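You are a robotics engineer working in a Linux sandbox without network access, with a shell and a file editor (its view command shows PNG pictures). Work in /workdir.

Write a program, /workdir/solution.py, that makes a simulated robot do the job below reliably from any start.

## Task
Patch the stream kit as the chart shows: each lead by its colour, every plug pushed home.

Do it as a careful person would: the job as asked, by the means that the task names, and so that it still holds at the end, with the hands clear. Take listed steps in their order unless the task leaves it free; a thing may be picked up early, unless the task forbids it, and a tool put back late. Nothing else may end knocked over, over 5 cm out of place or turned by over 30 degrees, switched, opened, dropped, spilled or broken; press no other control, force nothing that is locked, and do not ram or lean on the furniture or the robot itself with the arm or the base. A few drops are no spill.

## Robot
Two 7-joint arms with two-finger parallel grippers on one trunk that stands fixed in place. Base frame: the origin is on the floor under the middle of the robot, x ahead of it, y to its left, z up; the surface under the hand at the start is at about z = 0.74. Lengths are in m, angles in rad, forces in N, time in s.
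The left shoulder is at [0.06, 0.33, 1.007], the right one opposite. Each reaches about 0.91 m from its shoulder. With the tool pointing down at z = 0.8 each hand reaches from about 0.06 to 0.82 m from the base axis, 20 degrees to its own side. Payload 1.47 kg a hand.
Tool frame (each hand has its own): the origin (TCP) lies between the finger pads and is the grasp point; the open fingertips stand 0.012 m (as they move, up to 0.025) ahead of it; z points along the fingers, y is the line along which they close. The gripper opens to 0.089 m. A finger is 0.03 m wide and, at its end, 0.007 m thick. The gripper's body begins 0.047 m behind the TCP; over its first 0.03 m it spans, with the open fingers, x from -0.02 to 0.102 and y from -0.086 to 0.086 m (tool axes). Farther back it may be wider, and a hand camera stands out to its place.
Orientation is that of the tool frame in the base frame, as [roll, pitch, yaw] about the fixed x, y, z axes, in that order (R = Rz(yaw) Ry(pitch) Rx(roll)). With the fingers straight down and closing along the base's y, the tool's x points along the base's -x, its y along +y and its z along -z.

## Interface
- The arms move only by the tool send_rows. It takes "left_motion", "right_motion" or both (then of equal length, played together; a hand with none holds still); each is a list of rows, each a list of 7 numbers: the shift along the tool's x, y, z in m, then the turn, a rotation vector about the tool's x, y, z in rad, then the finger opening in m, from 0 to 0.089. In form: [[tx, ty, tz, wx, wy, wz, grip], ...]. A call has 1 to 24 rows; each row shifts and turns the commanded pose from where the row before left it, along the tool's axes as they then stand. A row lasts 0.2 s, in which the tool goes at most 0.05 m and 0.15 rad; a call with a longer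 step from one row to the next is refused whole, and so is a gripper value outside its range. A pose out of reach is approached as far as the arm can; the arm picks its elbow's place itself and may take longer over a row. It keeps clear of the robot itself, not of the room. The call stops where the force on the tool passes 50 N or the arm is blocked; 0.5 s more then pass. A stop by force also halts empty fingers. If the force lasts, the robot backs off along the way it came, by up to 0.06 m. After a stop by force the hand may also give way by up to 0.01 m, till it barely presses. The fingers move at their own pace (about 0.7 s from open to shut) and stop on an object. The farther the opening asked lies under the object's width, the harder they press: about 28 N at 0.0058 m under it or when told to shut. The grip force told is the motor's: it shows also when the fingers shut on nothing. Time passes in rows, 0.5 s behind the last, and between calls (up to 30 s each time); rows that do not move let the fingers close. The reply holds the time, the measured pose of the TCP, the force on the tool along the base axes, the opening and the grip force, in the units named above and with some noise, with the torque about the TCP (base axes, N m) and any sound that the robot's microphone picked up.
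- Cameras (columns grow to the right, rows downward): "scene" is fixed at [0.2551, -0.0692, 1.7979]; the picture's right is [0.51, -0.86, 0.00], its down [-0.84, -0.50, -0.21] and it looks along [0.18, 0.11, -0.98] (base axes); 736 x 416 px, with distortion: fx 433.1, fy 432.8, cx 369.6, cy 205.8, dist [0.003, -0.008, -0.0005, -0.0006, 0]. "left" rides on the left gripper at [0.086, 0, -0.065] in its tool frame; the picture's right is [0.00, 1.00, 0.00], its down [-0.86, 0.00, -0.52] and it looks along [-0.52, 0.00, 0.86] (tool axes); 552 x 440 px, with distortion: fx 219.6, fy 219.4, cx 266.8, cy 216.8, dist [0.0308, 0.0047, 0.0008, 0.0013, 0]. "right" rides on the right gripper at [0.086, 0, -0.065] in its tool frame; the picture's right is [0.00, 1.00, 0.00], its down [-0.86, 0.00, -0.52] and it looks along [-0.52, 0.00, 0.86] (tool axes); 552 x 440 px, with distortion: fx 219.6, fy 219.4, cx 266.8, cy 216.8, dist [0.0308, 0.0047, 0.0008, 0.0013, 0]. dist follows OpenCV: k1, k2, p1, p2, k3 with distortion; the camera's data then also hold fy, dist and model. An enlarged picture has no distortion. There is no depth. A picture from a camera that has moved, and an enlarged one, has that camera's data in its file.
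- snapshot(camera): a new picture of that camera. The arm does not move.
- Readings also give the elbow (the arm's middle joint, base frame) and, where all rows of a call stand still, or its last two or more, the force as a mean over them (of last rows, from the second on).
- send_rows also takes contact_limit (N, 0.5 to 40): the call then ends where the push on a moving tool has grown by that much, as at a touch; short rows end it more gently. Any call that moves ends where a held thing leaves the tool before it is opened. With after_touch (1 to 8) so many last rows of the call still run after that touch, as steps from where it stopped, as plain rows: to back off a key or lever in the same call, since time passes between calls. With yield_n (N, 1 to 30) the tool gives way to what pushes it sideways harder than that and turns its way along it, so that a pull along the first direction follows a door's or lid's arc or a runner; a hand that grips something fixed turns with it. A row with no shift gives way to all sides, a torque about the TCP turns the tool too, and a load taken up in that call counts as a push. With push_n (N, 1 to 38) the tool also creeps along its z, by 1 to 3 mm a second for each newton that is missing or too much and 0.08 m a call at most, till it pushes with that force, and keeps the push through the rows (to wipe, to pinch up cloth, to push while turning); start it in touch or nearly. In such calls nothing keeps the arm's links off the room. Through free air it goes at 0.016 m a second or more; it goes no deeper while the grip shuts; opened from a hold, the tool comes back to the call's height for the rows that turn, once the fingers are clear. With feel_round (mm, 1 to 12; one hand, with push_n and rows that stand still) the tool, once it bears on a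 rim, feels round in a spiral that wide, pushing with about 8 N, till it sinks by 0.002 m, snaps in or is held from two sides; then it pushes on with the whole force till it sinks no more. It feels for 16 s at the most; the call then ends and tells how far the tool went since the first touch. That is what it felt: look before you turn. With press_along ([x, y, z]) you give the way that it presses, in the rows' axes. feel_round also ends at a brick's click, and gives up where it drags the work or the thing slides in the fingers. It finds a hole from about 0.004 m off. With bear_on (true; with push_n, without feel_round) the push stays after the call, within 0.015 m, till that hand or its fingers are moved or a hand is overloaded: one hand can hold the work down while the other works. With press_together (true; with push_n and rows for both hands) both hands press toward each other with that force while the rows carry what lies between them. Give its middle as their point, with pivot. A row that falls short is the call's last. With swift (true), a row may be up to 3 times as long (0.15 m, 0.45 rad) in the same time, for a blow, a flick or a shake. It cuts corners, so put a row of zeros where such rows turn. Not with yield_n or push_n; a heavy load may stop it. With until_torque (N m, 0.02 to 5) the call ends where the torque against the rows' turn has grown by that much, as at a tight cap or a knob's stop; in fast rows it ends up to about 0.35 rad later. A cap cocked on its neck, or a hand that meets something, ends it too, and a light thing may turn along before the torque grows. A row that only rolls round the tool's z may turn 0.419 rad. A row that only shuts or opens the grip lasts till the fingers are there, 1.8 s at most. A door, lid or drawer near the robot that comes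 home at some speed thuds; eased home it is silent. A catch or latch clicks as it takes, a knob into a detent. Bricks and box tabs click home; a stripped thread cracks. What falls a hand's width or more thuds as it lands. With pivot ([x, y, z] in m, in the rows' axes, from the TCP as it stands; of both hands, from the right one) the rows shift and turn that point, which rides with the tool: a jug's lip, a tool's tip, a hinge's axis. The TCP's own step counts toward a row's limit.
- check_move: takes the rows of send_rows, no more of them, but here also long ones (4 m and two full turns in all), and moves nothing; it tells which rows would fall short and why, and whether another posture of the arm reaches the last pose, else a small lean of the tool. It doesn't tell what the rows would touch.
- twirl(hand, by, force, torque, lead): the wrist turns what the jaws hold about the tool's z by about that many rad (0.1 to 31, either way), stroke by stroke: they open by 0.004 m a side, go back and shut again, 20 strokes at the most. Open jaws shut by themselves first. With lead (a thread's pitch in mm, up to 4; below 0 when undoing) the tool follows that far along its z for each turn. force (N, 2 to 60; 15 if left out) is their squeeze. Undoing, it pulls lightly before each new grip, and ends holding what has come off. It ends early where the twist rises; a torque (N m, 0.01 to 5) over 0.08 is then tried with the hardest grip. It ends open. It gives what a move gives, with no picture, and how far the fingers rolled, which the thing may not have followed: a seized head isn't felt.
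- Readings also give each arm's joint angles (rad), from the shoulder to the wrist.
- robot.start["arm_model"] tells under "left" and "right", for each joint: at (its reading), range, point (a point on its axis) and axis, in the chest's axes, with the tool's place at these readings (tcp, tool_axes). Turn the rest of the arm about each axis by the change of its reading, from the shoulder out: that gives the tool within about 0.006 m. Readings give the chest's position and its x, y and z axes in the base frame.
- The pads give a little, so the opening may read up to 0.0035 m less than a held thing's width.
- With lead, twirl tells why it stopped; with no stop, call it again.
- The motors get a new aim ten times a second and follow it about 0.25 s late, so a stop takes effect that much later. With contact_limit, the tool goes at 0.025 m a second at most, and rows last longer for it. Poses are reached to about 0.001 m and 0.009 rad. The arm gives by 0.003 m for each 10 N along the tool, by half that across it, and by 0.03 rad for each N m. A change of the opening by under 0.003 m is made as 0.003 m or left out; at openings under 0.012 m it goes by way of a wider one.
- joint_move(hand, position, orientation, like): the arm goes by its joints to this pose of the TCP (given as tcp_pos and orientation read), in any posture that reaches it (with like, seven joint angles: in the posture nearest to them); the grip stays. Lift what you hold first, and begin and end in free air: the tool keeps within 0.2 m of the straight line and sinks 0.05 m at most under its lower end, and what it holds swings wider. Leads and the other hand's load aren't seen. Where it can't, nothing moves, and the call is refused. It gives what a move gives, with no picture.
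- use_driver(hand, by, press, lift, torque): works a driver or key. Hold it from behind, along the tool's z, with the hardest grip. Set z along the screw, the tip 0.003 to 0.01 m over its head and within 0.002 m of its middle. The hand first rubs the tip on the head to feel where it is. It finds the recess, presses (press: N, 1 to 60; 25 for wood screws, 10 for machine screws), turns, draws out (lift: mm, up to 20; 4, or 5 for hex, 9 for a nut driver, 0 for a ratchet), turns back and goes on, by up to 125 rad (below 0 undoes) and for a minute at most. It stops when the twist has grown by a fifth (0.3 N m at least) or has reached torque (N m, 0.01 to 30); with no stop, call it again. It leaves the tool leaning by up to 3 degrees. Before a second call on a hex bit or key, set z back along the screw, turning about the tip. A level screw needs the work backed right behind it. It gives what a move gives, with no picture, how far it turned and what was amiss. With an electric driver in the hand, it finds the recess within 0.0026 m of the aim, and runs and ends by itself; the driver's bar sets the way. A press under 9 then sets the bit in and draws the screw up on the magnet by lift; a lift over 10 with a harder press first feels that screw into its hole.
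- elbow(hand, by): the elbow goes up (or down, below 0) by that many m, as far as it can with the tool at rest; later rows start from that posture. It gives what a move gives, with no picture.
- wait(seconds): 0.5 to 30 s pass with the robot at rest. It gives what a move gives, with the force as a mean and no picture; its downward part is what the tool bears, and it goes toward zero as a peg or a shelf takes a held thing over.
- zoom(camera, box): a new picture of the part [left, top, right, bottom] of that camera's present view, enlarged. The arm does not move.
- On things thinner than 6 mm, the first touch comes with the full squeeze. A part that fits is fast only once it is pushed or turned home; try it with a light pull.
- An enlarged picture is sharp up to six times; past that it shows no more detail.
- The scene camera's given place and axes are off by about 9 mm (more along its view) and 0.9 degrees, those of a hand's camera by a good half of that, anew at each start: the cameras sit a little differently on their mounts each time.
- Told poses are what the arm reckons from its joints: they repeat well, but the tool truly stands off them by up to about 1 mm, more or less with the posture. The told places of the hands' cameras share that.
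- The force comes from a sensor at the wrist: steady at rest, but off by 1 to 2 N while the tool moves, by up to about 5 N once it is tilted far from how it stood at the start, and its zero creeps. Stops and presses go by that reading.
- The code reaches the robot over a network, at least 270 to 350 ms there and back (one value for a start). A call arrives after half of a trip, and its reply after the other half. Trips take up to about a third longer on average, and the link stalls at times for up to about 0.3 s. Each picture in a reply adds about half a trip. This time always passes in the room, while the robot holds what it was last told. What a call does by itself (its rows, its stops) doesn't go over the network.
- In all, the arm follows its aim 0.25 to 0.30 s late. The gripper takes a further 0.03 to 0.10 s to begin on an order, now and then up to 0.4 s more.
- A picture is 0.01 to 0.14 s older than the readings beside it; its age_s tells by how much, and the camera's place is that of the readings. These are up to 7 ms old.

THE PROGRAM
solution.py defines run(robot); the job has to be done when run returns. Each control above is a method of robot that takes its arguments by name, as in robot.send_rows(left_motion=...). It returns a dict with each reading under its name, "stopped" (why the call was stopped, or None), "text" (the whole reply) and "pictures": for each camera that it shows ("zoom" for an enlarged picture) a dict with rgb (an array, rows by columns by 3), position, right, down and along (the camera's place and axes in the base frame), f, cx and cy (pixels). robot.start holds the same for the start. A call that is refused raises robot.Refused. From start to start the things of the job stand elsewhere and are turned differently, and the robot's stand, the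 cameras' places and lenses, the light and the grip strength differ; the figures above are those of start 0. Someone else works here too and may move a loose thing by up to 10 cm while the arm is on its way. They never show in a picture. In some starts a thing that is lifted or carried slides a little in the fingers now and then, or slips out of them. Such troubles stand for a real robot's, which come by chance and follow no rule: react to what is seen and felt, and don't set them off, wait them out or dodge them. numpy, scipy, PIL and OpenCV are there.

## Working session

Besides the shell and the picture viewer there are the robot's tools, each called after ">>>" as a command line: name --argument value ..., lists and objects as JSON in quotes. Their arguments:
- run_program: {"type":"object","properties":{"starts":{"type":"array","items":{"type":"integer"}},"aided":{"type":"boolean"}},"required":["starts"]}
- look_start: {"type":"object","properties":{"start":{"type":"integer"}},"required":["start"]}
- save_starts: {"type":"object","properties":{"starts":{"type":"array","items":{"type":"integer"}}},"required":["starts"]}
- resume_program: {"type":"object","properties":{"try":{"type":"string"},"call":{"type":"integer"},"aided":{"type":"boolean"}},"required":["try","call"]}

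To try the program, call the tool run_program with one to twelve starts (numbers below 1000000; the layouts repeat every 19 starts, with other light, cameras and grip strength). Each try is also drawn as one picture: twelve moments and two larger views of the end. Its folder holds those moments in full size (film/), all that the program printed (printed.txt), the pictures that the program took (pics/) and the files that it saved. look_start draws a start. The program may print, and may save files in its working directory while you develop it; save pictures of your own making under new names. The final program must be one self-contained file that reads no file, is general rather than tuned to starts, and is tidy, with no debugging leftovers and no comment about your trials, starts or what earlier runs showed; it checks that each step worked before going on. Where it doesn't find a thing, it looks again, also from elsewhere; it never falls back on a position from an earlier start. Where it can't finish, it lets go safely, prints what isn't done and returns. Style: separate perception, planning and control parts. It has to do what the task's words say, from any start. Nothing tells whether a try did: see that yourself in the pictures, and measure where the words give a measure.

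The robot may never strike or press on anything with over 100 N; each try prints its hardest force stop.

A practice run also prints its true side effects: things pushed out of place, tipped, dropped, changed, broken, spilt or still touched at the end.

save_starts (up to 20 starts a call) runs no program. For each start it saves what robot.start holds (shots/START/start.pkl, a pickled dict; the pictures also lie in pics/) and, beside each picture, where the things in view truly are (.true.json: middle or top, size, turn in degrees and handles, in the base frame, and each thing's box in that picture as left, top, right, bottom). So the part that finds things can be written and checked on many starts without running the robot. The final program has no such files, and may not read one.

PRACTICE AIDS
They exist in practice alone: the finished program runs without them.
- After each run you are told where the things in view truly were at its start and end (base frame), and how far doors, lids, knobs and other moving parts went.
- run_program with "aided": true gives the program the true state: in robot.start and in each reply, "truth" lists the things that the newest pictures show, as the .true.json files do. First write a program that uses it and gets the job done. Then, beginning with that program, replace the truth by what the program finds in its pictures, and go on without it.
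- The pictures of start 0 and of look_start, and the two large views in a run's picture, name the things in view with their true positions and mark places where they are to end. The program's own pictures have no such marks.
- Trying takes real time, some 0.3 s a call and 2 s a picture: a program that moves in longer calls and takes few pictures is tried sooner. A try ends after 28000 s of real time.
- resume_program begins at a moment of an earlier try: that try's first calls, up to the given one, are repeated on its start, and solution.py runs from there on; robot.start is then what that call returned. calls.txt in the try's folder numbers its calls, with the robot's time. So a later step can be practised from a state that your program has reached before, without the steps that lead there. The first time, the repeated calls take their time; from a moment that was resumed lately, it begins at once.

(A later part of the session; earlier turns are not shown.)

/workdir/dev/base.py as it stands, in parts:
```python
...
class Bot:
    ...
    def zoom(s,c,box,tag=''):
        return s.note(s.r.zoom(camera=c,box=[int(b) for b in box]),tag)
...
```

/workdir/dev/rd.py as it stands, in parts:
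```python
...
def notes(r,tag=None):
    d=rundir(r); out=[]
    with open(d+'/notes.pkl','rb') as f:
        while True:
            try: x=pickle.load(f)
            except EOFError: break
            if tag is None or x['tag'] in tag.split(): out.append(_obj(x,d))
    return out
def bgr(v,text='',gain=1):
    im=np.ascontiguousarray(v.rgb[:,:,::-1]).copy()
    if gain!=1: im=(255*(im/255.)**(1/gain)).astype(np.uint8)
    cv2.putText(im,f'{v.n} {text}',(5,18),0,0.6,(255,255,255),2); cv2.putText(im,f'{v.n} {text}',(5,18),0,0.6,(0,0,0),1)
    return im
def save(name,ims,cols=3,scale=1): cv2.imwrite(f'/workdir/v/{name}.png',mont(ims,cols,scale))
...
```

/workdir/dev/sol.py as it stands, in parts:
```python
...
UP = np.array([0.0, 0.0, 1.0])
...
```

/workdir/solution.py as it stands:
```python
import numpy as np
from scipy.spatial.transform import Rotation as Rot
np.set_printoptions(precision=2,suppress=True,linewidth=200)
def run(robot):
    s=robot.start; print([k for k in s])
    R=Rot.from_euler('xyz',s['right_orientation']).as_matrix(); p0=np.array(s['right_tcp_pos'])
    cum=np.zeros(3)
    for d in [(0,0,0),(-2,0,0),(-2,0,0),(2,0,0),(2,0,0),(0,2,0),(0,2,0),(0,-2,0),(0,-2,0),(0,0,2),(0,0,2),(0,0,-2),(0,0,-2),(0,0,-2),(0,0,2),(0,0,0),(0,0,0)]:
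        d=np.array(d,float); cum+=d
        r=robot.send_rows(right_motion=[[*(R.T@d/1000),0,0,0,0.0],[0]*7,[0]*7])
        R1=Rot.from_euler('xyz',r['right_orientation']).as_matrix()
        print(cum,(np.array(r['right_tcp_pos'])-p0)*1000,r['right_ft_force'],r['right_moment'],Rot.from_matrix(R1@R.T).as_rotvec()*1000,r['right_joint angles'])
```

```bash
cd /workdir; cat dev/dbg.py dev/rd.py dev/mont.py
```

```text
import pickle, numpy as np, cv2, time, io, dataclasses, traceback
np.set_printoptions(precision=4, suppress=True, linewidth=200)
STATE=dict(n=0,t=0.0,truth=None,pic=0)
_log=None; _txt=None
def _plain(x):
    c=type(x).__name__
    if c=='View':
        return dict(_='View',n=x.n,told=_plain(x.told),camera=_plain(x.camera),f=x.f,centre=x.centre)
    if c=='Survey':
        return dict(_='Survey',views=_plain(x.views),plugs=_plain(x.plugs),cords=x.cords)
    if c=='Arm': return x.side
    if dataclasses.is_dataclass(x) and not isinstance(x,type):
        return dict(_=c,**{f.name:_plain(getattr(x,f.name)) for f in dataclasses.fields(x)})
    if isinstance(x,(list,tuple)): return [_plain(i) for i in x]
    if isinstance(x,dict): return {k:_plain(v) for k,v in x.items()}
    return x
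def note(tag,**kw):
    if _log is not None:
        pickle.dump(dict(tag=tag,n=STATE['n'],t=STATE['t'],truth=STATE['truth'],**_plain(kw)),_log); _log.flush()
QUIET=[True]
def say(*a):
    if _txt is not None:
        print(f"[{STATE['n']:3d} {STATE['t']:6.1f}]",*a,file=_txt); _txt.flush()
    elif not QUIET[0]: print(*a)
class Proxy:
    def __init__(s,robot):
        global _log,_txt
        s._r=robot; s.start=robot.start; s.Refused=robot.Refused
        _log=open('notes.pkl','wb'); _txt=open('dbg.txt','w')
        note('start',start={k:v for k,v in robot.start.items() if k!='pictures'})
    def __getattr__(s,name):
        f=getattr(s._r,name)
        def call(**kw):
            STATE['n']+=1
            try: rep=f(**kw)
            except s._r.Refused as e:
                say('   REFUSED',name,e); raise
            STATE['t']=rep.get('t',STATE['t'])
            if rep.get('pictures') : STATE['truth']=rep.get('truth')
            for p in rep.get('pictures',{}).values(): p['n']=STATE['n']
            if name in('send_rows','joint_move'): pickle.dump(dict(tag='call',n=STATE['n'],name=name,kw=kw,rep={k:v for k,v in rep.items() if k not in('pictures','truth','text')}),_log)
            if name in('send_rows','joint_move'):
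                h=kw.get('hand') or ('left' if 'left_motion' in kw else 'right')
                extra=[l for l in rep['text'].split('\n') if not l.startswith(('left_','right_','chest','t:','left joints','right joints'))]
                say('         .',name[:5],h[0],rep[h+'_tcp_pos'],'F',rep[h+'_ft_force'],'w',rep[h+'_width'],'q',np.round(rep[h+'_joint angles'],2).tolist(),[e[:110] for e in extra] or '')
            elif name=='check_move' and 'every row' not in rep['text']: say('         . check',rep['text'][:300])
            return rep
        return call
import pickle,sys,glob,cv2,numpy as np,os
sys.path.insert(0,'/workdir/dev')
import sol
from sol import *
from mont import mont
def rundir(r):
    return glob.glob(f'/workdir/runs/{int(r):03d}_*')[0]
import functools
@functools.lru_cache(None)
def picmap(d):
    ns=[int(l.split()[0]) for l in open(d+'/calls.txt') if l.split()[-1]=='zoom']
    fs=sorted(glob.glob(d+'/pics/*_zoom.png'),key=lambda f:int(os.path.basename(f).split('_')[0]))
    assert len(ns)==len(fs),(len(ns),len(fs))
    return dict(zip(ns,fs))
def _obj(x,d):
    if isinstance(x,list): return [_obj(i,d) for i in x]
    if isinstance(x,dict):
        c=x.get('_'); f={k:_obj(v,d) for k,v in x.items() if k!='_'}
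        if c=='View':
            v=View.__new__(View); v.__dict__.update(f); v._insides={}; v.path=picmap(d)[x['n']]; return v
        if c=='Survey':
            s=Survey.__new__(Survey); s.__dict__.update(f); return s
        if c and hasattr(sol,c):
            o=getattr(sol,c).__new__(getattr(sol,c)); o.__dict__.update(f); return o
        return f
    return x
def _ga(self,name):
    if name=='rgb':
        self.rgb=np.ascontiguousarray(cv2.imread(self.path)[:,:,::-1]); return self.rgb
View.__getattr__=_ga
def notes(r,tag=None):
    d=rundir(r); out=[]
    with open(d+'/notes.pkl','rb') as f:
        while True:
            try: x=pickle.load(f)
            except EOFError: break
            if tag is None or x['tag'] in tag.split(): out.append(_obj(x,d))
    return out
def bgr(v,text='',gain=1):
    im=np.ascontiguousarray(v.rgb[:,:,::-1]).copy()
    if gain!=1: im=(255*(im/255.)**(1/gain)).astype(np.uint8)
    cv2.putText(im,f'{v.n} {text}',(5,18),0,0.6,(255,255,255),2); cv2.putText(im,f'{v.n} {text}',(5,18),0,0.6,(0,0,0),1)
    return im
def save(name,ims,cols=3,scale=1): cv2.imwrite(f'/workdir/v/{name}.png',mont(ims,cols,scale))
def draw_plug(im,v,p,col=(255,255,255)):
    a,b,c=v.project(np.array([p.rear,p.at(0.03),p.tip]))[0]
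    cv2.line(im,tuple(a.astype(int)),tuple(c.astype(int)),col,1); cv2.circle(im,tuple(a.astype(int)),3,col,1); cv2.circle(im,tuple(b.astype(int)),2,(0,0,0),1)
import sys,cv2,numpy as np
def mont(ims,cols,scale=1.0):
    h=max(i.shape[0] for i in ims); w=max(i.shape[1] for i in ims)
    rows=(len(ims)+cols-1)//cols
    M=np.zeros((rows*h,cols*w,3),np.uint8)
    for k,i in enumerate(ims):
        if i.ndim==2: i=np.dstack([i]*3)
        M[k//cols*h:k//cols*h+i.shape[0],k%cols*w:k%cols*w+i.shape[1]]=i
    if scale!=1: M=cv2.resize(M,None,fx=scale,fy=scale,interpolation=cv2.INTER_AREA if scale<1 else cv2.INTER_CUBIC)
    return M
if __name__=='__main__':
    out=sys.argv[1]; cols=int(sys.argv[2]); sc=float(sys.argv[3])
    cv2.imwrite(out,mont([cv2.imread(f) for f in sys.argv[4:]],cols,sc))
```

```bash
cd /workdir; ls runs/012_start0 | head -20; ls v | tail -40; ls shots; grep -v '         \. [sj]' runs/012_start0/dbg.txt | grep -v '      socket' | cut -c1-260 | head -150
```

```text
calls.txt
dbg.txt
film
film.png
notes.pkl
pics
printed.txt
solution.py
a.png
all_scene_a.png
all_scene_b.png
b.png
c.png
0
1
10
11
12
13
14
15
16
17
18
2
3
4
5
6
7
8
9
[  2    3.4]    detour
[  5   10.9]    detour
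[ 25   39.0] CAL right [ 0.5626 -0.1774  0.7854] -0.0011673351726627149 [-4.9184 -2.0762 -3.7651  1.6776  3.7634  4.7759] 0.03326002205561139 14
[ 40   63.6] CAL left [ 0.5616 -0.1762  0.7844] 0.0015141225311812157 [ 5.0724  2.0367 -0.1491  5.1687  1.6594 -6.4413] 0.10870955679180175 18
[ 40   63.6] ===== MODEM NET
[ 49   76.0] SURVEY [ 0.3478 -0.218   0.7504] [('green', [0.462, -0.129, 0.748], 59, 0, np.float64(0.91)), ('green', [0.504, -0.151, 0.748], 58, 0, np.float64(0.8)), ('purple', [0.337, -0.188, 0.748], 96, 1, np.float64(0.95)), ('purple', [0.358, -0.183, 0.752]
[ 49   76.0] PLANS 0 0
[ 49   76.0] SETBACK no plug could be taken
[ 49   76.0] ===== MODEM NET
[ 57   85.5] SURVEY [ 0.349  -0.2228  0.7504] [('green', [0.462, -0.129, 0.748], 59, 1, np.float64(0.93)), ('green', [0.504, -0.151, 0.748], 59, 0, np.float64(0.82)), ('purple', [0.358, -0.183, 0.752], 102, -2, np.float64(0.96)), ('purple', [0.337, -0.188, 0.7
[ 57   85.5] PLANS 0 0
[ 57   85.5] SETBACK no plug could be taken
[ 57   85.5] ===== SCREEN IN
[ 65   96.5] SURVEY [ 0.4751 -0.1778  0.7504] [('yellow', [0.409, -0.05, 0.749], 87, 2, np.float64(0.74)), ('yellow', [0.365, -0.047, 0.751], 88, 7, np.float64(0.67)), ('green', [0.462, -0.129, 0.748], 59, -1, np.float64(0.93)), ('green', [0.504, -0.151, 0.748
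[ 65   96.5] PLANS 16 34
[ 65   96.5] PLAN right [ 0.4972 -0.1624  0.7481] open 0.033 angle 29 heading 115 cost 0.17 0.84 [-0.12 -0.06  0.2   2.61  1.79  0.8  -2.46]
[ 69  106.6]    relook 0.93 moved [-0.601   0.5514  0.0038] 0.2
[ 79  127.8]    socket off [-0.4247  0.3201 -0.0144] 2
[ 83  133.4]    probe 0 0 [-0.3868 -1.0615 -0.0049]
[ 83  133.4]    push [ 1.3 -1.1  0. ] 24.0 False
[ 84  134.7]    push [-0.4  1.5  0.2] 17.8 False
[ 85  136.0]    push [-3.6  2.1  6.5] 15.3 False
[ 86  137.2]    push [-6.6  2.9 12.1] 12.4 False
[ 87  138.5]    push [-8.6  4.1 15.7] 7.9 False
[ 88  139.7]    push [-6.1  4.4 13.7] 2.9 False
[ 89  141.0]    push [-5.3  4.9 13.7] 0.6 False
[ 90  142.2]    push [-4.2  3.7 13.4] -1.4 False
[ 91  143.5]    push [-4.2  3.7 13.9] -3.2 True
[ 92  144.8]    push [-5.5  3.5 16.3] -3.7 True
[ 93  146.0]    push [-5.1  3.8 18.4] -3.7 True
[ 94  147.2]    push [-6.9  3.5 22.2] -3.7 True
[101  158.3] ===== ENCODER NET
[110  168.4] SURVEY [ 0.3505 -0.2209  0.7504] [('green', [0.456, -0.124, 0.748], 60, -1, np.float64(0.92)), ('purple', [0.336, -0.188, 0.749], 96, 1, np.float64(0.95)), ('purple', [0.361, -0.184, 0.751], 103, -2, np.float64(0.94))]
[110  168.4] PLANS 6 5
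[110  168.4] PLAN right [ 0.3637 -0.1939  0.7513] open 0.021 angle 35 heading 90 cost 5.54 5.79 [ 1.36 -1.19 -1.52  2.6  -0.34  0.96 -1.49]
[114  177.2]    relook 0.97 moved [-1.097  -0.096  -0.0135] -0.6
[124  198.6]    socket off [-0.6307 -0.6345 -0.8191] 2
[128  204.4]    probe 0 0 [-0.2081 -0.5683  3.359 ]
[131  208.3]    probe 1.6 0 [-0.11   -0.1683  5.859 ]
[134  212.3]    probe -1.6 0 [0.2937 0.7317 2.659 ]
[138  217.4]    probe 3.2 0 [-0.1119  0.6317  5.759 ]
[143  224.1]    probe -3.2 0 [0.2956 1.5317 3.359 ]
[148  230.7]    probe 0 1.6 [ 1.2919 -0.8701  3.859 ]
[153  237.1]    probe 0 -1.6 [-1.0081 -0.6664  4.059 ]
[158  243.6]    probe 4.8 0 [-0.1137 -0.1683  5.659 ]
[163  250.2]    probe -4.8 0 [ 0.2975 -1.5683  5.759 ]
[169  269.4] SETBACK the plug did not find the socket's mouth
[169  269.4] ===== ENCODER NET
[178  280.6] SURVEY [ 0.3596 -0.2215  0.7504] [('green', [0.456, -0.123, 0.748], 63, 2, np.float64(0.91)), ('purple', [0.336, -0.188, 0.749], 100, 1, np.float64(0.94)), ('purple', [0.356, -0.185, 0.752], 107, -12, np.float64(0.91))]
[178  280.6] PLANS 0 0
[178  280.6] SETBACK no plug could be taken
[178  280.6] ===== ENCODER IN
[186  290.6] SURVEY [ 0.3608 -0.0938  0.7504] [('yellow', [0.361, -0.045, 0.748], 89, 0, np.float64(0.89)), ('yellow', [0.406, -0.048, 0.748], 91, 0, np.float64(0.87)), ('green', [0.455, -0.123, 0.748], 63, -1, np.float64(0.92)), ('purple', [0.335, -0.188, 0.7
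[186  290.6] PLANS 18 83
[186  290.6] PLAN right [ 0.4062 -0.0607  0.7476] open 0.033 angle 30 heading 115 cost 1.14 1.61 [ 0.39 -0.01 -0.17  2.55  1.42  1.03 -2.44]
[190  301.3]    relook 0.92 moved [-0.6052  0.295  -0.014 ] 0.3
[200  322.2]    socket off [-0.4098 -0.2567 -0.2553] 2
[204  327.9]    probe 0 0 [0.2125 0.1847 0.186 ]
[204  327.9]    push [ 0.4 -0.4 -0.1] 24.2 False
[205  329.1]    push [-0.7  1.4  1.1] 18.7 False
[206  330.4]    push [-1.6  2.5  3.5] 13.5 False
[207  331.6]    push [-4.3  2.4  8.2] 10.0 False
[208  332.9]    push [-8.8  2.6 15.7] 8.1 False
[209  334.1]    push [-8.2  2.9 16. ] 3.0 False
[210  335.4]    push [-6.3  3.8 15.2] 2.2 False
[211  336.7]    push [-4.9  2.8 14.3] -0.8 False
[212  337.9]    push [-5.   3.  14.5] -2.1 True
[213  339.2]    push [-6.8  2.3 19.4] -2.2 True
[214  340.4]    push [-6.   2.5 20.5] -2.2 True
[215  341.7]    push [-7.3  2.  24.4] -2.3 True
[222  352.7] ===== SWITCHER VIEW
[231  363.0] SURVEY [ 0.5267 -0.1993  0.7504] [('yellow', [0.38, -0.091, 0.747], 117, 0, np.float64(0.84)), ('yellow', [0.572, -0.172, 0.826], 35, 65, np.float64(0.56)), ('green', [0.525, -0.161, 0.749], 92, -10, np.float64(0.74)), ('green', [0.562, -0.325, 0.
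[231  363.0] PLANS 0 0
[231  363.0] SETBACK no plug could be taken
[231  363.0] ===== SWITCHER VIEW
[239  372.4] SURVEY [ 0.5256 -0.2059  0.7504] [('yellow', [0.38, -0.092, 0.748], 117, 0, np.float64(0.82)), ('yellow', [0.571, -0.171, 0.826], 37, 63, np.float64(0.56)), ('green', [0.524, -0.161, 0.749], 93, -7, np.float64(0.74)), ('green', [0.562, -0.321, 0.7
[239  372.4] PLANS 0 0
[239  372.4] SETBACK no plug could be taken
[239  372.4] ===== SWITCHER PGM
[255  396.1] SETBACK no plug could be taken
[255  396.1] ===== SWITCHER PGM
[265  408.8] SURVEY [ 0.3875 -0.1315  0.7504] [('yellow', [0.378, -0.087, 0.764], 113, 50, np.float64(0.56)), ('green', [0.525, -0.16, 0.75], 93, -8, np.float64(0.91)), ('purple', [0.363, -0.185, 0.749], 114, -7, np.float64(0.96)), ('purple', [0.336, -0.187, 0
[265  408.8] PLANS 0 0
[265  408.8] SETBACK no plug could be taken
[265  408.8] ===== SWITCHER IN 3
[274  423.3] SURVEY [0.3961 0.244  0.7494] [('red', [0.477, 0.306, 0.747], 63, 1, np.float64(0.91)), ('red', [0.518, 0.284, 0.747], 66, -1, np.float64(0.9)), ('blue', [0.409, 0.29, 0.747], 122, -2, np.float64(0.9)), ('blue', [0.369, 0.272, 0.747], 121, -2, np.
[274  423.3] PLANS 17 84
[274  423.3] PLAN left [0.416  0.2789 0.7476] open 0.033 angle 35 heading 95 cost 0.12 0.59 [ 0.54  0.39 -0.09  1.89 -0.41  1.68  2.71]
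[278  433.4]    relook 0.91 moved [-0.3424 -0.3095 -0.0042] -0.2
[288  457.8]    socket off [-0.4553 -0.2177 -0.2626] 2
[291  462.4]    probe 0 0 [0.4767 0.2183 0.8285]
[291  462.4]    push [ 1.7 -1.3  1.6] 24.8 False
[292  463.7]    push [0.5 1.4 1.7] 18.5 False
[293  464.9]    push [-0.7  2.4  6.7] 15.7 False
[294  466.2]    push [-1.7  4.4  9.6] 11.5 False
[295  467.4]    push [-5.8  7.5 19.1] 11.2 False
[296  468.7]    push [-8.3  9.3 24.5] 8.9 False
[297  469.9]    push [-5.3  6.8 19.6] 1.7 False
[298  471.2]    push [-4.9  6.2 20.3] 0.7 False
[299  472.4]    push [-6.4  7.  23.5] 0.4 False
[300  473.7]    push [-4.2  5.9 24.1] 0.4 False
[301  475.0]    push [-3.9  5.2 26.5] 0.0 False
[302  476.2]    push [-4.8  5.6 28.6] -0.2 False
[303  477.5]    push [-6.3  6.4 32.1] -0.5 False
[304  478.7]    push [-4.5  5.5 32.9] -0.5 False
[305  480.0]    push [-5.7  6.  36.2] -0.7 False
[306  481.2]    push [-5.   5.1 37.5] -0.8 False
[307  482.5]    push [-3.7  4.5 39.7] -1.0 False
[308  483.7]    push [-4.4  4.9 41.6] -1.0 False
[309  485.0]    push [-4.5  5.  41.5] -1.0 False
[310  486.2]    push [-3.7  3.8 42.6] -1.2 False
[317  497.7] ===== SWITCHER IN 3
[326  509.4] SURVEY [0.3954 0.2042 0.7494] [('red', [0.474, 0.259, 0.747], 93, -1, np.float64(0.94)), ('red', [0.524, 0.25, 0.747], 89, -1, np.float64(0.74)), ('blue', [0.389, 0.248, 0.747], 110, -9, np.float64(0.88))]
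[326  509.4] PLANS 9 42
[326  509.4] PLAN left [0.3932 0.2358 0.7495] open 0.033 angle 35 heading 115 cost 0.51 0.9 [-1.29 -1.06  1.63  2.08  0.35  1.5   1.91]
[330  518.9]    relook 0.91 moved [-0.3922 -0.3692 -0.0076] 0.1
[340  542.1]    socket off [-0.2781 -0.7992  0.657 ] 1
[342  545.2]    probe 0 0 [ 0.2003  2.5545 21.287 ]
[345  549.2]    probe 1.6 0 [ 0.7787  1.5055 21.187 ]
[348  553.2]    probe -1.6 0 [-1.178   3.0036 21.187 ]
[351  557.1]    probe 3.2 0 [ 1.3571 -0.9436 20.987 ]
[354  561.9]    probe -3.2 0 [-2.9564  2.5527 21.187 ]
[357  565.9]    probe 0 1.6 [-0.9506 -1.2671 21.087 ]
[360  569.9]    probe 0 -1.6 [-2.2487 -0.7239 20.987 ]
[363  573.9]    probe 4.8 0 [ 1.3355 -2.6927 20.587 ]
[366  577.9]    probe -4.8 0 [-3.2348  3.8017 20.887 ]
[372  598.8] SETBACK the plug did not find the socket's mouth
[372  598.8] ===== SWITCHER IN 2
[381  609.9] SURVEY [0.4999 0.2105 0.7494] [('red', [0.474, 0.258, 0.747], 94, 1, np.float64(0.93)), ('red', [0.522, 0.25, 0.748], 92, 1, np.float64(0.8)), ('blue', [0.386, 0.204, 0.748], 61, -9, np.float64(0.9))]
[381  609.9] PLANS 4 24
[381  609.9] PLAN left [0.4745 0.2455 0.7467] open 0.033 angle 45 heading 95 cost 1.41 1.97 [ 0.52  0.31  0.04  1.98 -0.64  1.43  2.48]
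[385  618.1]    relook 0.93 moved [-0.6519  0.7084 -0.0067] 0.0
[395  639.1]    socket off [-0.5092  0.1964 -0.0568] 2
[399  645.0]    probe 0 0 [ 0.8566 -0.7536  2.1558]
[399  645.0]    push [ 0.3 -0.4  0.9] 26.2 False
[400  646.3]    push [0.7 0.7 0.1] 20.2 False
[401  647.5]    push [0.  1.9 3.1] 17.4 False
[402  648.8]    push [-3.4  4.4 11.2] 16.4 False
[403  650.1]    push [-6.5  7.  20.1] 16.1 False
[404  651.3]    push [-7.7  7.9 25.2] 13.6 False
[405  652.6]    push [-9.1  8.6 30.4] 12.9 False
[406  653.8]    push [-1.2  4.9 14.1] 1.3 False
[407  655.1]    push [-2.9  5.5 16.9] 1.2 False
[408  656.3]    push [-3.2  4.8 20.3] 1.2 False
[409  657.6]    push [-2.7  5.2 21.6] 1.0 False
[410  658.8]    push [-3.2  5.6 23.1] 0.8 False
[411  660.1]    push [ 0.   3.5 18.8] -3.7 False
[412  661.3]    push [-2.6  5.2 22.2] -3.6 False
[413  662.6]    push [-1.9  4.  23.5] -3.7 False
[414  663.8]    push [-3.6  4.8 27.6] -3.7 False
```

View /workdir/start0/pics/000_scene.png

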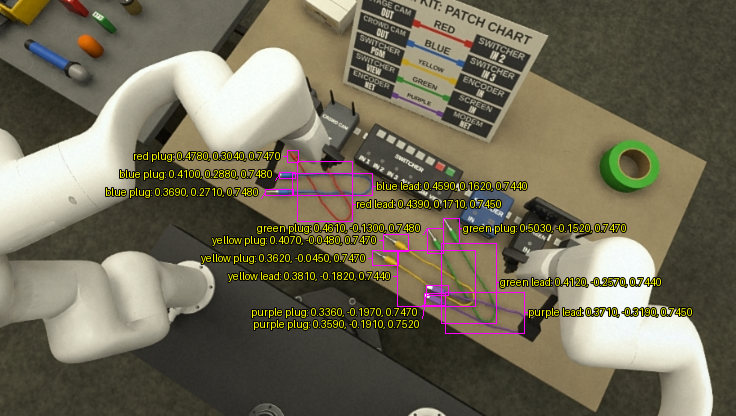

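View /workdir/runs/012_start0/film.png

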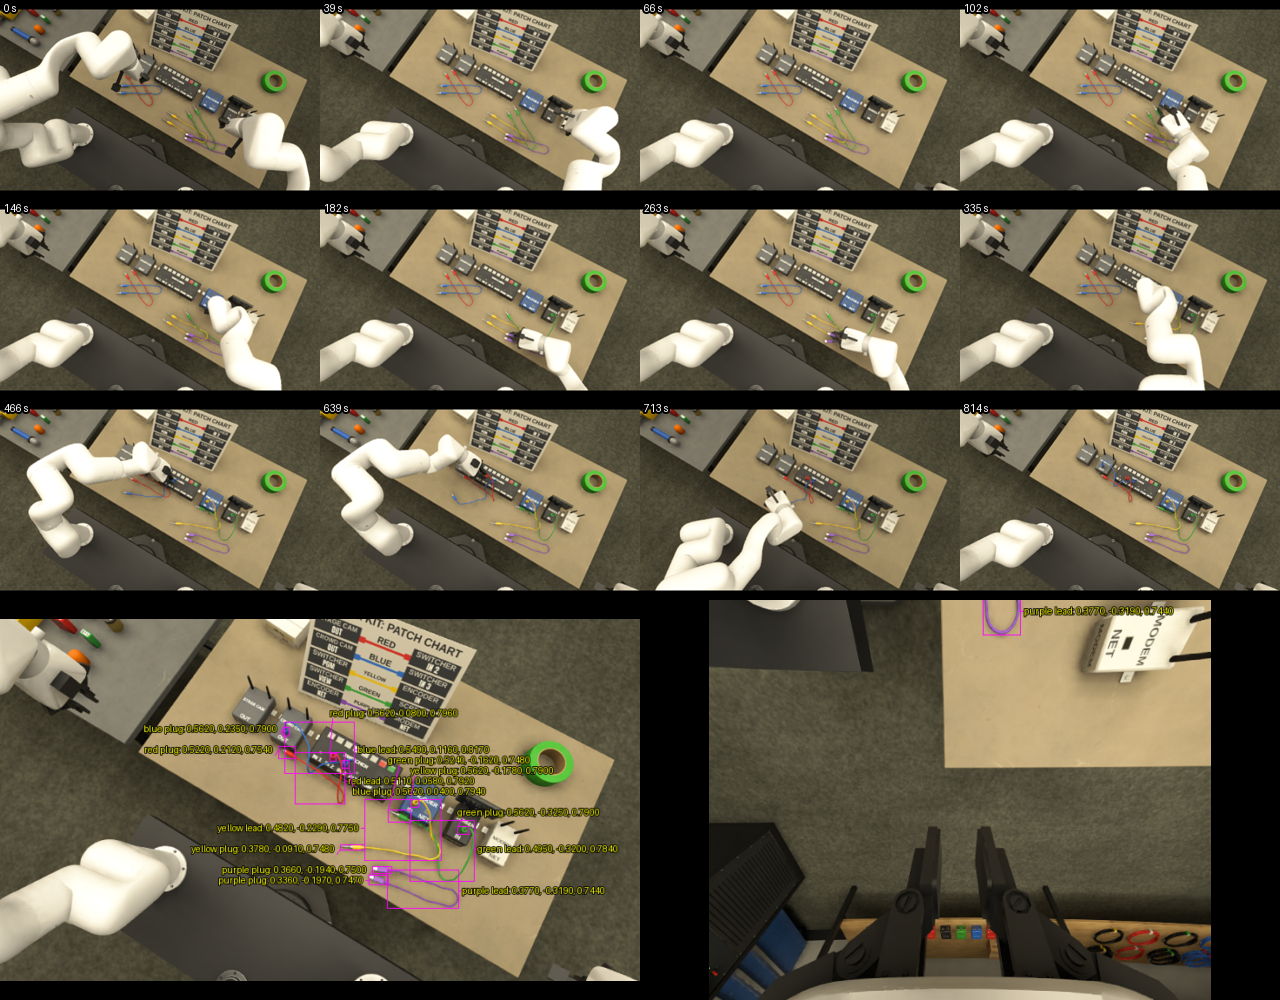

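```bash
cd /workdir; cat > /tmp/a.py <<'E'
import sys; sys.path.insert(0,'/workdir/dev')
from rd import *
ims=[]
for x in notes(12,'shut lifted hover home released'):
    v=x['view'] if 'view' in x else x['views'][1]
    ims.append(bgr(v,x['tag']))
print(len(ims), ims[0].shape)
save('a',ims[:15],5,0.7)
E
python3 /tmp/a.py
```

```text
31 (443, 552, 3)
```

View /workdir/v/a.png

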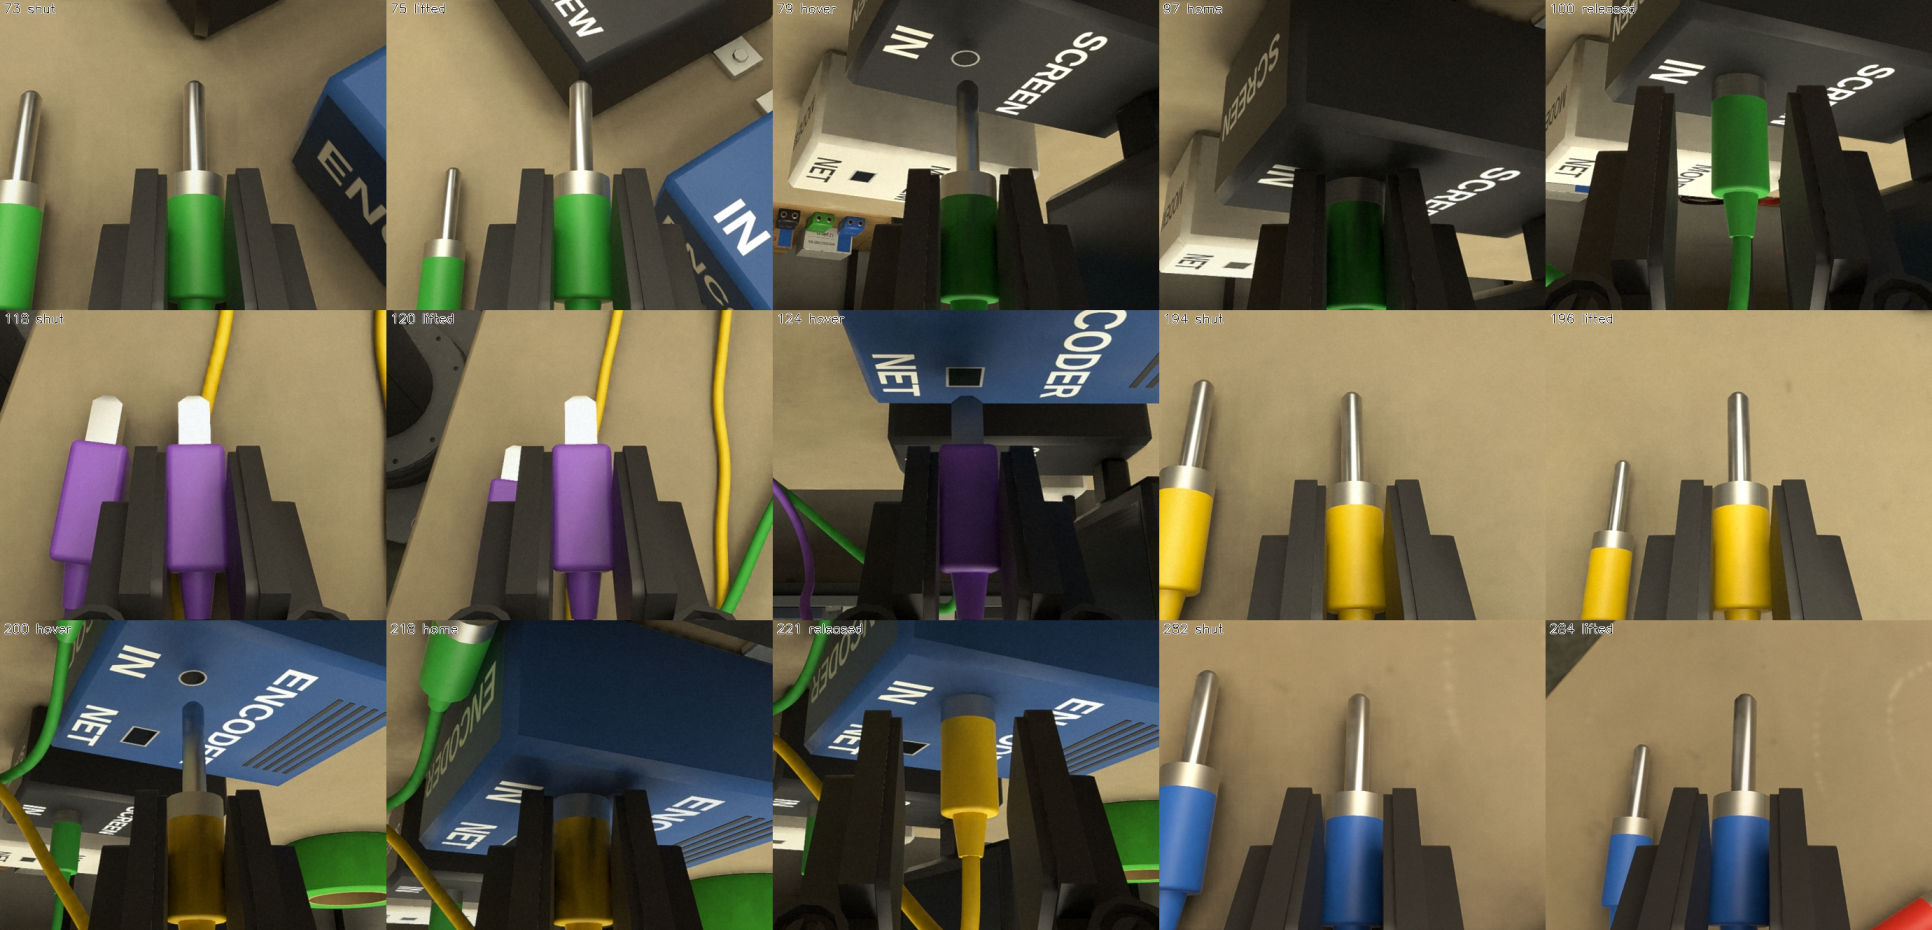

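```bash
cd /workdir; cat > dev/exp.sh <<'E'
#!/bin/bash
# usage: exp.sh file  -> solution.py = sources + experiment
cd /workdir; cat src/[1-9]_*.py > dev/sol.py; cat dev/sol.py $1 > solution.py; python3 -c "import ast;ast.parse(open('/workdir/solution.py').read())" && echo ok
E
chmod +x dev/exp.sh
cat > /tmp/e1.py <<'E'


def run(robot):
    def show(tag, r):
        print(tag, r['t'], r['right_tcp_pos'], r['right_orientation'], r['right_ft_force'], r['right_moment'], r['right_width'], [l for l in r['text'].split('\n') if not l.startswith(('left_','right_','chest','t:','left joints','right joints'))])
    r = robot.start
    show('start', r)
    R = Rotation.from_euler('xyz', r['right_orientation']).as_matrix()
    down = (-UP @ R).tolist()
    for i in range(4):
        r = robot.send_rows(right_motion=[[0]*7]*8, push_n=20, press_along=down, yield_n=2)
        show('push', r)
        if 'snap' in r['text']: break
    r = robot.wait(seconds=0.5); show('wait', r)
    robot.zoom(camera='right', box=[190, 130, 350, 260])
E
dev/exp.sh /tmp/e1.py; sed -n 80,86p runs/012_start0/calls.txt
```

```text
ok
80 129.5 s send_rows
81 130.8 s send_rows
82 132.0 s send_rows
83 133.4 s send_rows
84 134.7 s send_rows
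85 136.0 s send_rows
86 137.2 s send_rows
```

>>> resume_program --try "012_start0" --call 83 --aided true

```text
start 0: the program ran to its end; ended at 140 s after 4 calls; force stops 0; side effects: feed green lead b is still touched; picture: runs/014_start0/film.png
truly, at the start (base frame, m): red lead middle [0.439, 0.171, 0.745]; red plug middle [0.478, 0.304, 0.747], turned -26.0 degrees; red plug middle [0.519, 0.283, 0.747], turned -24.0 degrees; blue lead middle [0.459, 0.162, 0.744]; blue plug middle [0.369, 0.271, 0.748], turned -57.0 degrees; blue plug middle [0.41, 0.288, 0.748], turned -62.0 degrees; yellow lead middle [0.381, -0.182, 0.744]; yellow plug middle [0.362, -0.045, 0.747], turned 180.0 degrees; yellow plug middle [0.407, -0.048, 0.747], turned 177.0 degrees; green lead middle [0.412, -0.257, 0.744]; green plug middle [0.461, -0.13, 0.748], turned 162.0 degrees; green plug middle [0.503, -0.152, 0.747], turned 3.0 degrees; purple lead middle [0.371, -0.319, 0.745]; purple plug middle [0.336, -0.197, 0.747], turned -6.0 degrees; purple plug middle [0.359, -0.191, 0.752], turned -100.0 degrees
truly, at the end (base frame, m): red lead middle [0.439, 0.171, 0.745]; red plug middle [0.478, 0.304, 0.747], turned -26.0 degrees; red plug middle [0.519, 0.283, 0.747], turned -24.0 degrees; blue lead middle [0.459, 0.162, 0.744]; blue plug middle [0.369, 0.271, 0.748], turned -57.0 degrees; blue plug middle [0.41, 0.288, 0.748], turned -62.0 degrees; yellow lead middle [0.387, -0.183, 0.744]; yellow plug middle [0.359, -0.046, 0.748], turned -1.0 degrees; yellow plug middle [0.404, -0.048, 0.748], turned -2.0 degrees; green lead middle [0.454, -0.301, 0.78]; green plug middle [0.454, -0.124, 0.748], turned -31.0 degrees; green plug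 middle [0.562, -0.325, 0.79], turned -65.0 degrees; purple lead middle [0.367, -0.321, 0.745]; purple plug middle [0.336, -0.197, 0.747], turned -32.0 degrees; purple plug middle [0.362, -0.193, 0.752], turned -156.0 degrees; gaffer tape roll middle [0.87, -0.46, 0.764], turned -90.0 degrees
start 133.4 [0.5537, -0.3083, 0.8439] [3.136, 0.512, 2.008] [1.4, -1.2, 0.1] [-0.05, -0.08, -0.01] 0.0148 []
push 135.9 [0.5545, -0.3073, 0.8206] [-3.14, 0.515, 2.011] [-0.8, -1.2, 9.2] [-0.17, -0.02, -0.04] 0.0148 []
push 138.3 [0.5541, -0.3071, 0.8178] [3.133, 0.523, 2.004] [-0.3, -1.7, 19.7] [-0.25, -0.13, -0.02] 0.0148 ['heard: snap']
wait 139.6 [0.5541, -0.3071, 0.8177] [3.131, 0.523, 2.004] [-0.2, -1.8, 19.6] [-0.24, -0.13, -0.02] 0.0148 []
```

```bash
cd /workdir; grep -n '' runs/012_start0/dbg.txt | sed -n '/^[0-9]*:\[12[3-8] /p' | cut -c1-200; cat > /tmp/e1.py <<'E'


def run(robot):
    def show(tag, r):
        print(tag, r['t'], r['right_tcp_pos'], r['right_orientation'], r['right_ft_force'], r['right_moment'], r['right_width'], [l for l in r['text'].split('\n') if not l.startswith(('left_','right_','chest','t:','left joints','right joints'))])
    r = robot.start
    show('start', r)
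    R = Rotation.from_euler('xyz', r['right_orientation']).as_matrix()
    down = (-UP @ R).tolist()
    r = robot.send_rows(right_motion=[[*(np.array([0.002, 0.003, 0]) @ R), 0, 0, 0, 0]]); show('off', r)
    robot.zoom(camera='right', box=[190, 130, 350, 260])
    r = robot.send_rows(right_motion=[[0]*7]*8, push_n=12, press_along=down, feel_round=4); show('feel', r)
    robot.zoom(camera='right', box=[190, 130, 350, 260])
    for i in range(4):
        r = robot.send_rows(right_motion=[[0]*7]*8, push_n=20, press_along=down, yield_n=2)
        show('push', r)
        if 'snap' in r['text']: break
    r = robot.wait(seconds=0.5); show('wait', r)
    robot.zoom(camera='right', box=[190, 130, 350, 260])
E
dev/exp.sh /tmp/e1.py
```

```text
153:[123  198.6]          . send_ r [0.5628, -0.2003, 0.8388] F [0.7, 0.3, 0.2] w 0.0151 q [2.9, -0.77, -2.2, 1.7, -1.06, 1.57, -0.55] 
154:[124  198.6]       socket ENCODER NET 1.38 [-1.2   0.45]
155:[124  198.6]       socket ENCODER NET 1.25 [-0.75  1.5 ]
156:[124  198.6]    socket off [-0.6307 -0.6345 -0.8191] 2
157:[125  200.4]          . send_ r [0.5617, -0.2021, 0.8334] F [0.9, -0.3, 0.3] w 0.0151 q [2.89, -0.78, -2.2, 1.7, -1.06, 1.57, -0.53] 
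158:[126  201.7]          . send_ r [0.5618, -0.2005, 0.8334] F [0.8, -0.1, 0.2] w 0.0151 q [2.9, -0.78, -2.2, 1.7, -1.06, 1.57, -0.53] 
159:[127  202.9]          . send_ r [0.5623, -0.2014, 0.8323] F [0.6, 0.2, 0.7] w 0.0151 q [2.9, -0.78, -2.2, 1.7, -1.07, 1.57, -0.54] 
160:[128  204.4]          . send_ r [0.5617, -0.2019, 0.8275] F [1.5, -0.2, 0.3] w 0.0151 q [2.89, -0.78, -2.2, 1.72, -1.08, 1.55, -0.52] ['stopped in row 2 (right hand): the force on the tool changed
161:[128  204.4]    probe 0 0 [-0.2081 -0.5683  3.359 ]
ok
```

>>> resume_program --try "012_start0" --call 127 --aided true

```text
start 0: the program ran to its end; ended at 222 s after 10 calls; force stops 0; side effects: feed purple lead b is still touched; picture: runs/015_start0/film.png
truly, at the start (base frame, m): red lead middle [0.439, 0.171, 0.745]; red plug middle [0.478, 0.304, 0.747], turned -26.0 degrees; red plug middle [0.519, 0.283, 0.747], turned -24.0 degrees; blue lead middle [0.459, 0.162, 0.744]; blue plug middle [0.369, 0.271, 0.748], turned -57.0 degrees; blue plug middle [0.41, 0.288, 0.748], turned -62.0 degrees; yellow lead middle [0.381, -0.182, 0.744]; yellow plug middle [0.362, -0.045, 0.747], turned 180.0 degrees; yellow plug middle [0.407, -0.048, 0.747], turned 177.0 degrees; green lead middle [0.412, -0.257, 0.744]; green plug middle [0.461, -0.13, 0.748], turned 162.0 degrees; green plug middle [0.503, -0.152, 0.747], turned 3.0 degrees; purple lead middle [0.371, -0.319, 0.745]; purple plug middle [0.336, -0.197, 0.747], turned -6.0 degrees; purple plug middle [0.359, -0.191, 0.752], turned -100.0 degrees
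truly, at the end (base frame, m): red lead middle [0.439, 0.171, 0.745]; red plug middle [0.478, 0.304, 0.747], turned -26.0 degrees; red plug middle [0.519, 0.283, 0.747], turned -24.0 degrees; blue lead middle [0.459, 0.162, 0.744]; blue plug middle [0.369, 0.271, 0.748], turned -57.0 degrees; blue plug middle [0.41, 0.288, 0.748], turned -62.0 degrees; yellow lead middle [0.389, -0.183, 0.744]; yellow plug middle [0.36, -0.046, 0.748], turned 0.0 degrees; yellow plug middle [0.406, -0.048, 0.748], turned 2.0 degrees; green lead middle [0.457, -0.304, 0.776]; green plug middle [0.456, -0.125, 0.748], turned -31.0 degrees; purple lead middle [0.47, -0.29, 0.806]; purple plug middle [0.333, -0.201, 0.747], turned 47.0 degrees; purple plug middle [0.562, -0.222, 0.803], turned -90.0 degrees; patch chart middle [0.829, 0.091, 0.873], turned -84.0 degrees; gaffer tape roll middle [0.87, -0.46, 0.764], turned -90.0 degrees
start 202.9 [0.5623, -0.2014, 0.8325] [-3.138, 0.62, 1.577] [0.6, 0.2, 0.7] [0.06, 0.06, -0.06] 0.0151 []
off 204.0 [0.5639, -0.1995, 0.8325] [-3.138, 0.62, 1.577] [0.6, -0.2, 0.4] [0.08, 0.06, -0.07] 0.0151 []
feel 210.0 [0.5619, -0.2023, 0.8226] [3.133, 0.64, 1.571] [1.1, 0.1, 1.3] [0.02, 0.07, -0.08] 0.0148 ['the right tool went since the first touch: [-0.0021, -0.0034, -0.0073]', 'stopped in row 8 (right hand): it sank and bears again, or is held from two sides; the commanded pose is now the measured one']
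push 212.9 [0.5617, -0.201, 0.8204] [3.127, 0.676, 1.566] [-0.9, 1.1, 20.0] [-0.32, 0.14, -0.16] 0.0148 []
push 215.3 [0.5617, -0.2009, 0.8203] [3.127, 0.676, 1.567] [-0.3, 0.9, 18.4] [-0.34, 0.12, -0.13] 0.0148 []
push 217.8 [0.5617, -0.2009, 0.8203] [3.127, 0.676, 1.567] [-0.1, 0.9, 18.4] [-0.35, 0.13, -0.15] 0.0148 []
push 220.3 [0.5617, -0.2009, 0.8202] [3.127, 0.677, 1.567] [-0.8, 0.7, 20.4] [-0.36, 0.13, -0.13] 0.0148 []
wait 221.6 [0.5617, -0.2009, 0.8202] [3.127, 0.677, 1.566] [-0.8, 0.7, 20.2] [-0.39, 0.14, -0.13] 0.0148 []
```

```bash
cd /workdir; ls runs/015_start0/pics; python3 dev/mont.py v/a.png 3 1 $(ls runs/015_start0/pics/*zoom.png | tail -3)
```

```text
158_zoom.json
158_zoom.png
161_zoom.json
161_zoom.png
168_zoom.json
168_zoom.png
```

View /workdir/v/a.png

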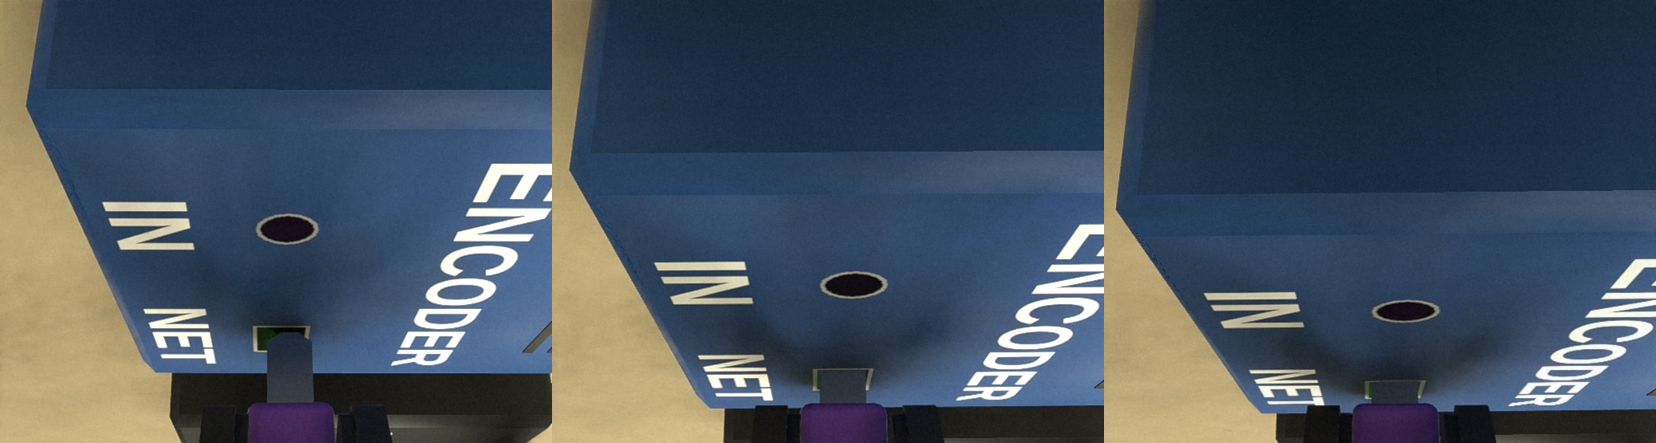

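```bash
cd /workdir; tail -12 runs/015_start0/calls.txt; cat > /tmp/e1.py <<'E'


def run(robot):
    def show(tag, r):
        print(tag, r['t'], r['right_tcp_pos'], r['right_orientation'], r['right_ft_force'], r['right_moment'], r['right_width'], [l for l in r['text'].split('\n') if not l.startswith(('left_','right_','chest','t:','left joints','right joints'))])
    r = robot.start
    show('start', r)
    R = Rotation.from_euler('xyz', r['right_orientation']).as_matrix()
    down = (-UP @ R).tolist()
    for f in (10, 15, 20, 25, 30, 36):
        r = robot.send_rows(right_motion=[[0]*7]*6, push_n=f, press_along=down)
        show('push %d' % f, r)
        if 'snap' in r['text']: break
    r = robot.wait(seconds=0.5); show('wait', r)
    robot.zoom(camera='right', box=[190, 190, 350, 320])
E
dev/exp.sh /tmp/e1.py
```

```text
126 201.7 s send_rows
127 202.9 s send_rows
128 204.0 s send_rows
129 204.3 s zoom
130 210.0 s send_rows
131 210.3 s zoom
132 212.9 s send_rows
133 215.3 s send_rows
134 217.8 s send_rows
135 220.3 s send_rows
136 221.6 s wait
137 221.9 s zoom
ok
```

>>> resume_program --try "015_start0" --call 130 --aided true

```text
start 0: the program ran to its end; ended at 222 s after 7 calls; force stops 0; side effects: feed purple lead b is still touched; picture: runs/016_start0/film.png
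truly, at the start (base frame, m): red lead middle [0.439, 0.171, 0.745]; red plug middle [0.478, 0.304, 0.747], turned -26.0 degrees; red plug middle [0.519, 0.283, 0.747], turned -24.0 degrees; blue lead middle [0.459, 0.162, 0.744]; blue plug middle [0.369, 0.271, 0.748], turned -57.0 degrees; blue plug middle [0.41, 0.288, 0.748], turned -62.0 degrees; yellow lead middle [0.381, -0.182, 0.744]; yellow plug middle [0.362, -0.045, 0.747], turned 180.0 degrees; yellow plug middle [0.407, -0.048, 0.747], turned 177.0 degrees; green lead middle [0.412, -0.257, 0.744]; green plug middle [0.461, -0.13, 0.748], turned 162.0 degrees; green plug middle [0.503, -0.152, 0.747], turned 3.0 degrees; purple lead middle [0.371, -0.319, 0.745]; purple plug middle [0.336, -0.197, 0.747], turned -6.0 degrees; purple plug middle [0.359, -0.191, 0.752], turned -100.0 degrees
truly, at the end (base frame, m): red lead middle [0.439, 0.171, 0.745]; red plug middle [0.478, 0.304, 0.747], turned -26.0 degrees; red plug middle [0.519, 0.283, 0.747], turned -24.0 degrees; blue lead middle [0.459, 0.162, 0.744]; blue plug middle [0.369, 0.271, 0.748], turned -57.0 degrees; blue plug middle [0.41, 0.288, 0.748], turned -62.0 degrees; yellow lead middle [0.389, -0.183, 0.744]; yellow plug middle [0.36, -0.046, 0.748], turned 0.0 degrees; yellow plug middle [0.406, -0.048, 0.748], turned 2.0 degrees; green lead middle [0.457, -0.304, 0.776]; green plug middle [0.456, -0.125, 0.748], turned -31.0 degrees; purple lead middle [0.47, -0.291, 0.805]; purple plug middle [0.333, -0.201, 0.747], turned 47.0 degrees; purple plug middle [0.562, -0.222, 0.799], turned -90.0 degrees; patch chart middle [0.829, 0.091, 0.873], turned -84.0 degrees; gaffer tape roll middle [0.87, -0.46, 0.764], turned -90.0 degrees
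start 210.0 [0.5618, -0.2024, 0.823] [3.133, 0.641, 1.571] [1.1, 0.1, 1.3] [0.02, 0.07, -0.08] 0.0148 ['the right tool went since the first touch: [-0.0021, -0.0034, -0.0073]', 'stopped in row 8 (right hand): it sank and bears again, or is held from two sides; the commanded pose is now the measured one']
push 10 212.0 [0.5619, -0.202, 0.8228] [3.131, 0.648, 1.567] [-2.1, -0.9, 10.3] [-0.19, 0.19, -0.14] 0.0148 []
push 15 214.1 [0.5619, -0.2015, 0.8215] [3.131, 0.653, 1.566] [-3.4, -1.9, 13.9] [-0.27, 0.25, -0.18] 0.0148 []
push 20 216.1 [0.5621, -0.2016, 0.8207] [3.133, 0.656, 1.566] [-5.8, -1.9, 19.6] [-0.4, 0.36, -0.24] 0.0148 []
push 25 218.2 [0.5623, -0.2015, 0.8204] [3.133, 0.66, 1.564] [-7.2, -2.7, 24.7] [-0.51, 0.42, -0.24] 0.0151 []
push 30 220.2 [0.5621, -0.2014, 0.8161] [3.128, 0.656, 1.56] [-8.4, -3.5, 30.8] [-0.42, 0.38, -0.2] 0.0151 ['heard: snap']
wait 221.5 [0.5622, -0.2014, 0.8161] [3.128, 0.656, 1.56] [-8.4, -3.3, 30.9] [-0.43, 0.37, -0.22] 0.0151 []
```

```bash
cd /workdir; cat > /tmp/e1.py <<'E'


def run(robot):
    def show(tag, r):
        print(tag, r['t'], r['right_tcp_pos'], r['right_orientation'], r['right_ft_force'], r['right_moment'], r['right_width'], [l for l in r['text'].split('\n') if not l.startswith(('left_','right_','chest','t:','left joints','right joints'))])
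    r = robot.start
    show('start', r)
    R = Rotation.from_euler('xyz', r['right_orientation']).as_matrix()
    down = (-UP @ R).tolist()
    pivot = ((np.array([0.562, -0.2215, 0.782]) - r['right_tcp_pos']) @ R).tolist()
    for f in (10, 15, 20, 25, 30, 36):
        r = robot.send_rows(right_motion=[[0]*7]*6, push_n=f, press_along=down, yield_n=1.5, pivot=pivot)
        show('push %d' % f, r)
        if 'snap' in r['text']: break
    r = robot.wait(seconds=0.5); show('wait', r)
    robot.zoom(camera='right', box=[190, 190, 350, 320])
E
dev/exp.sh /tmp/e1.py
```

```text
ok
```

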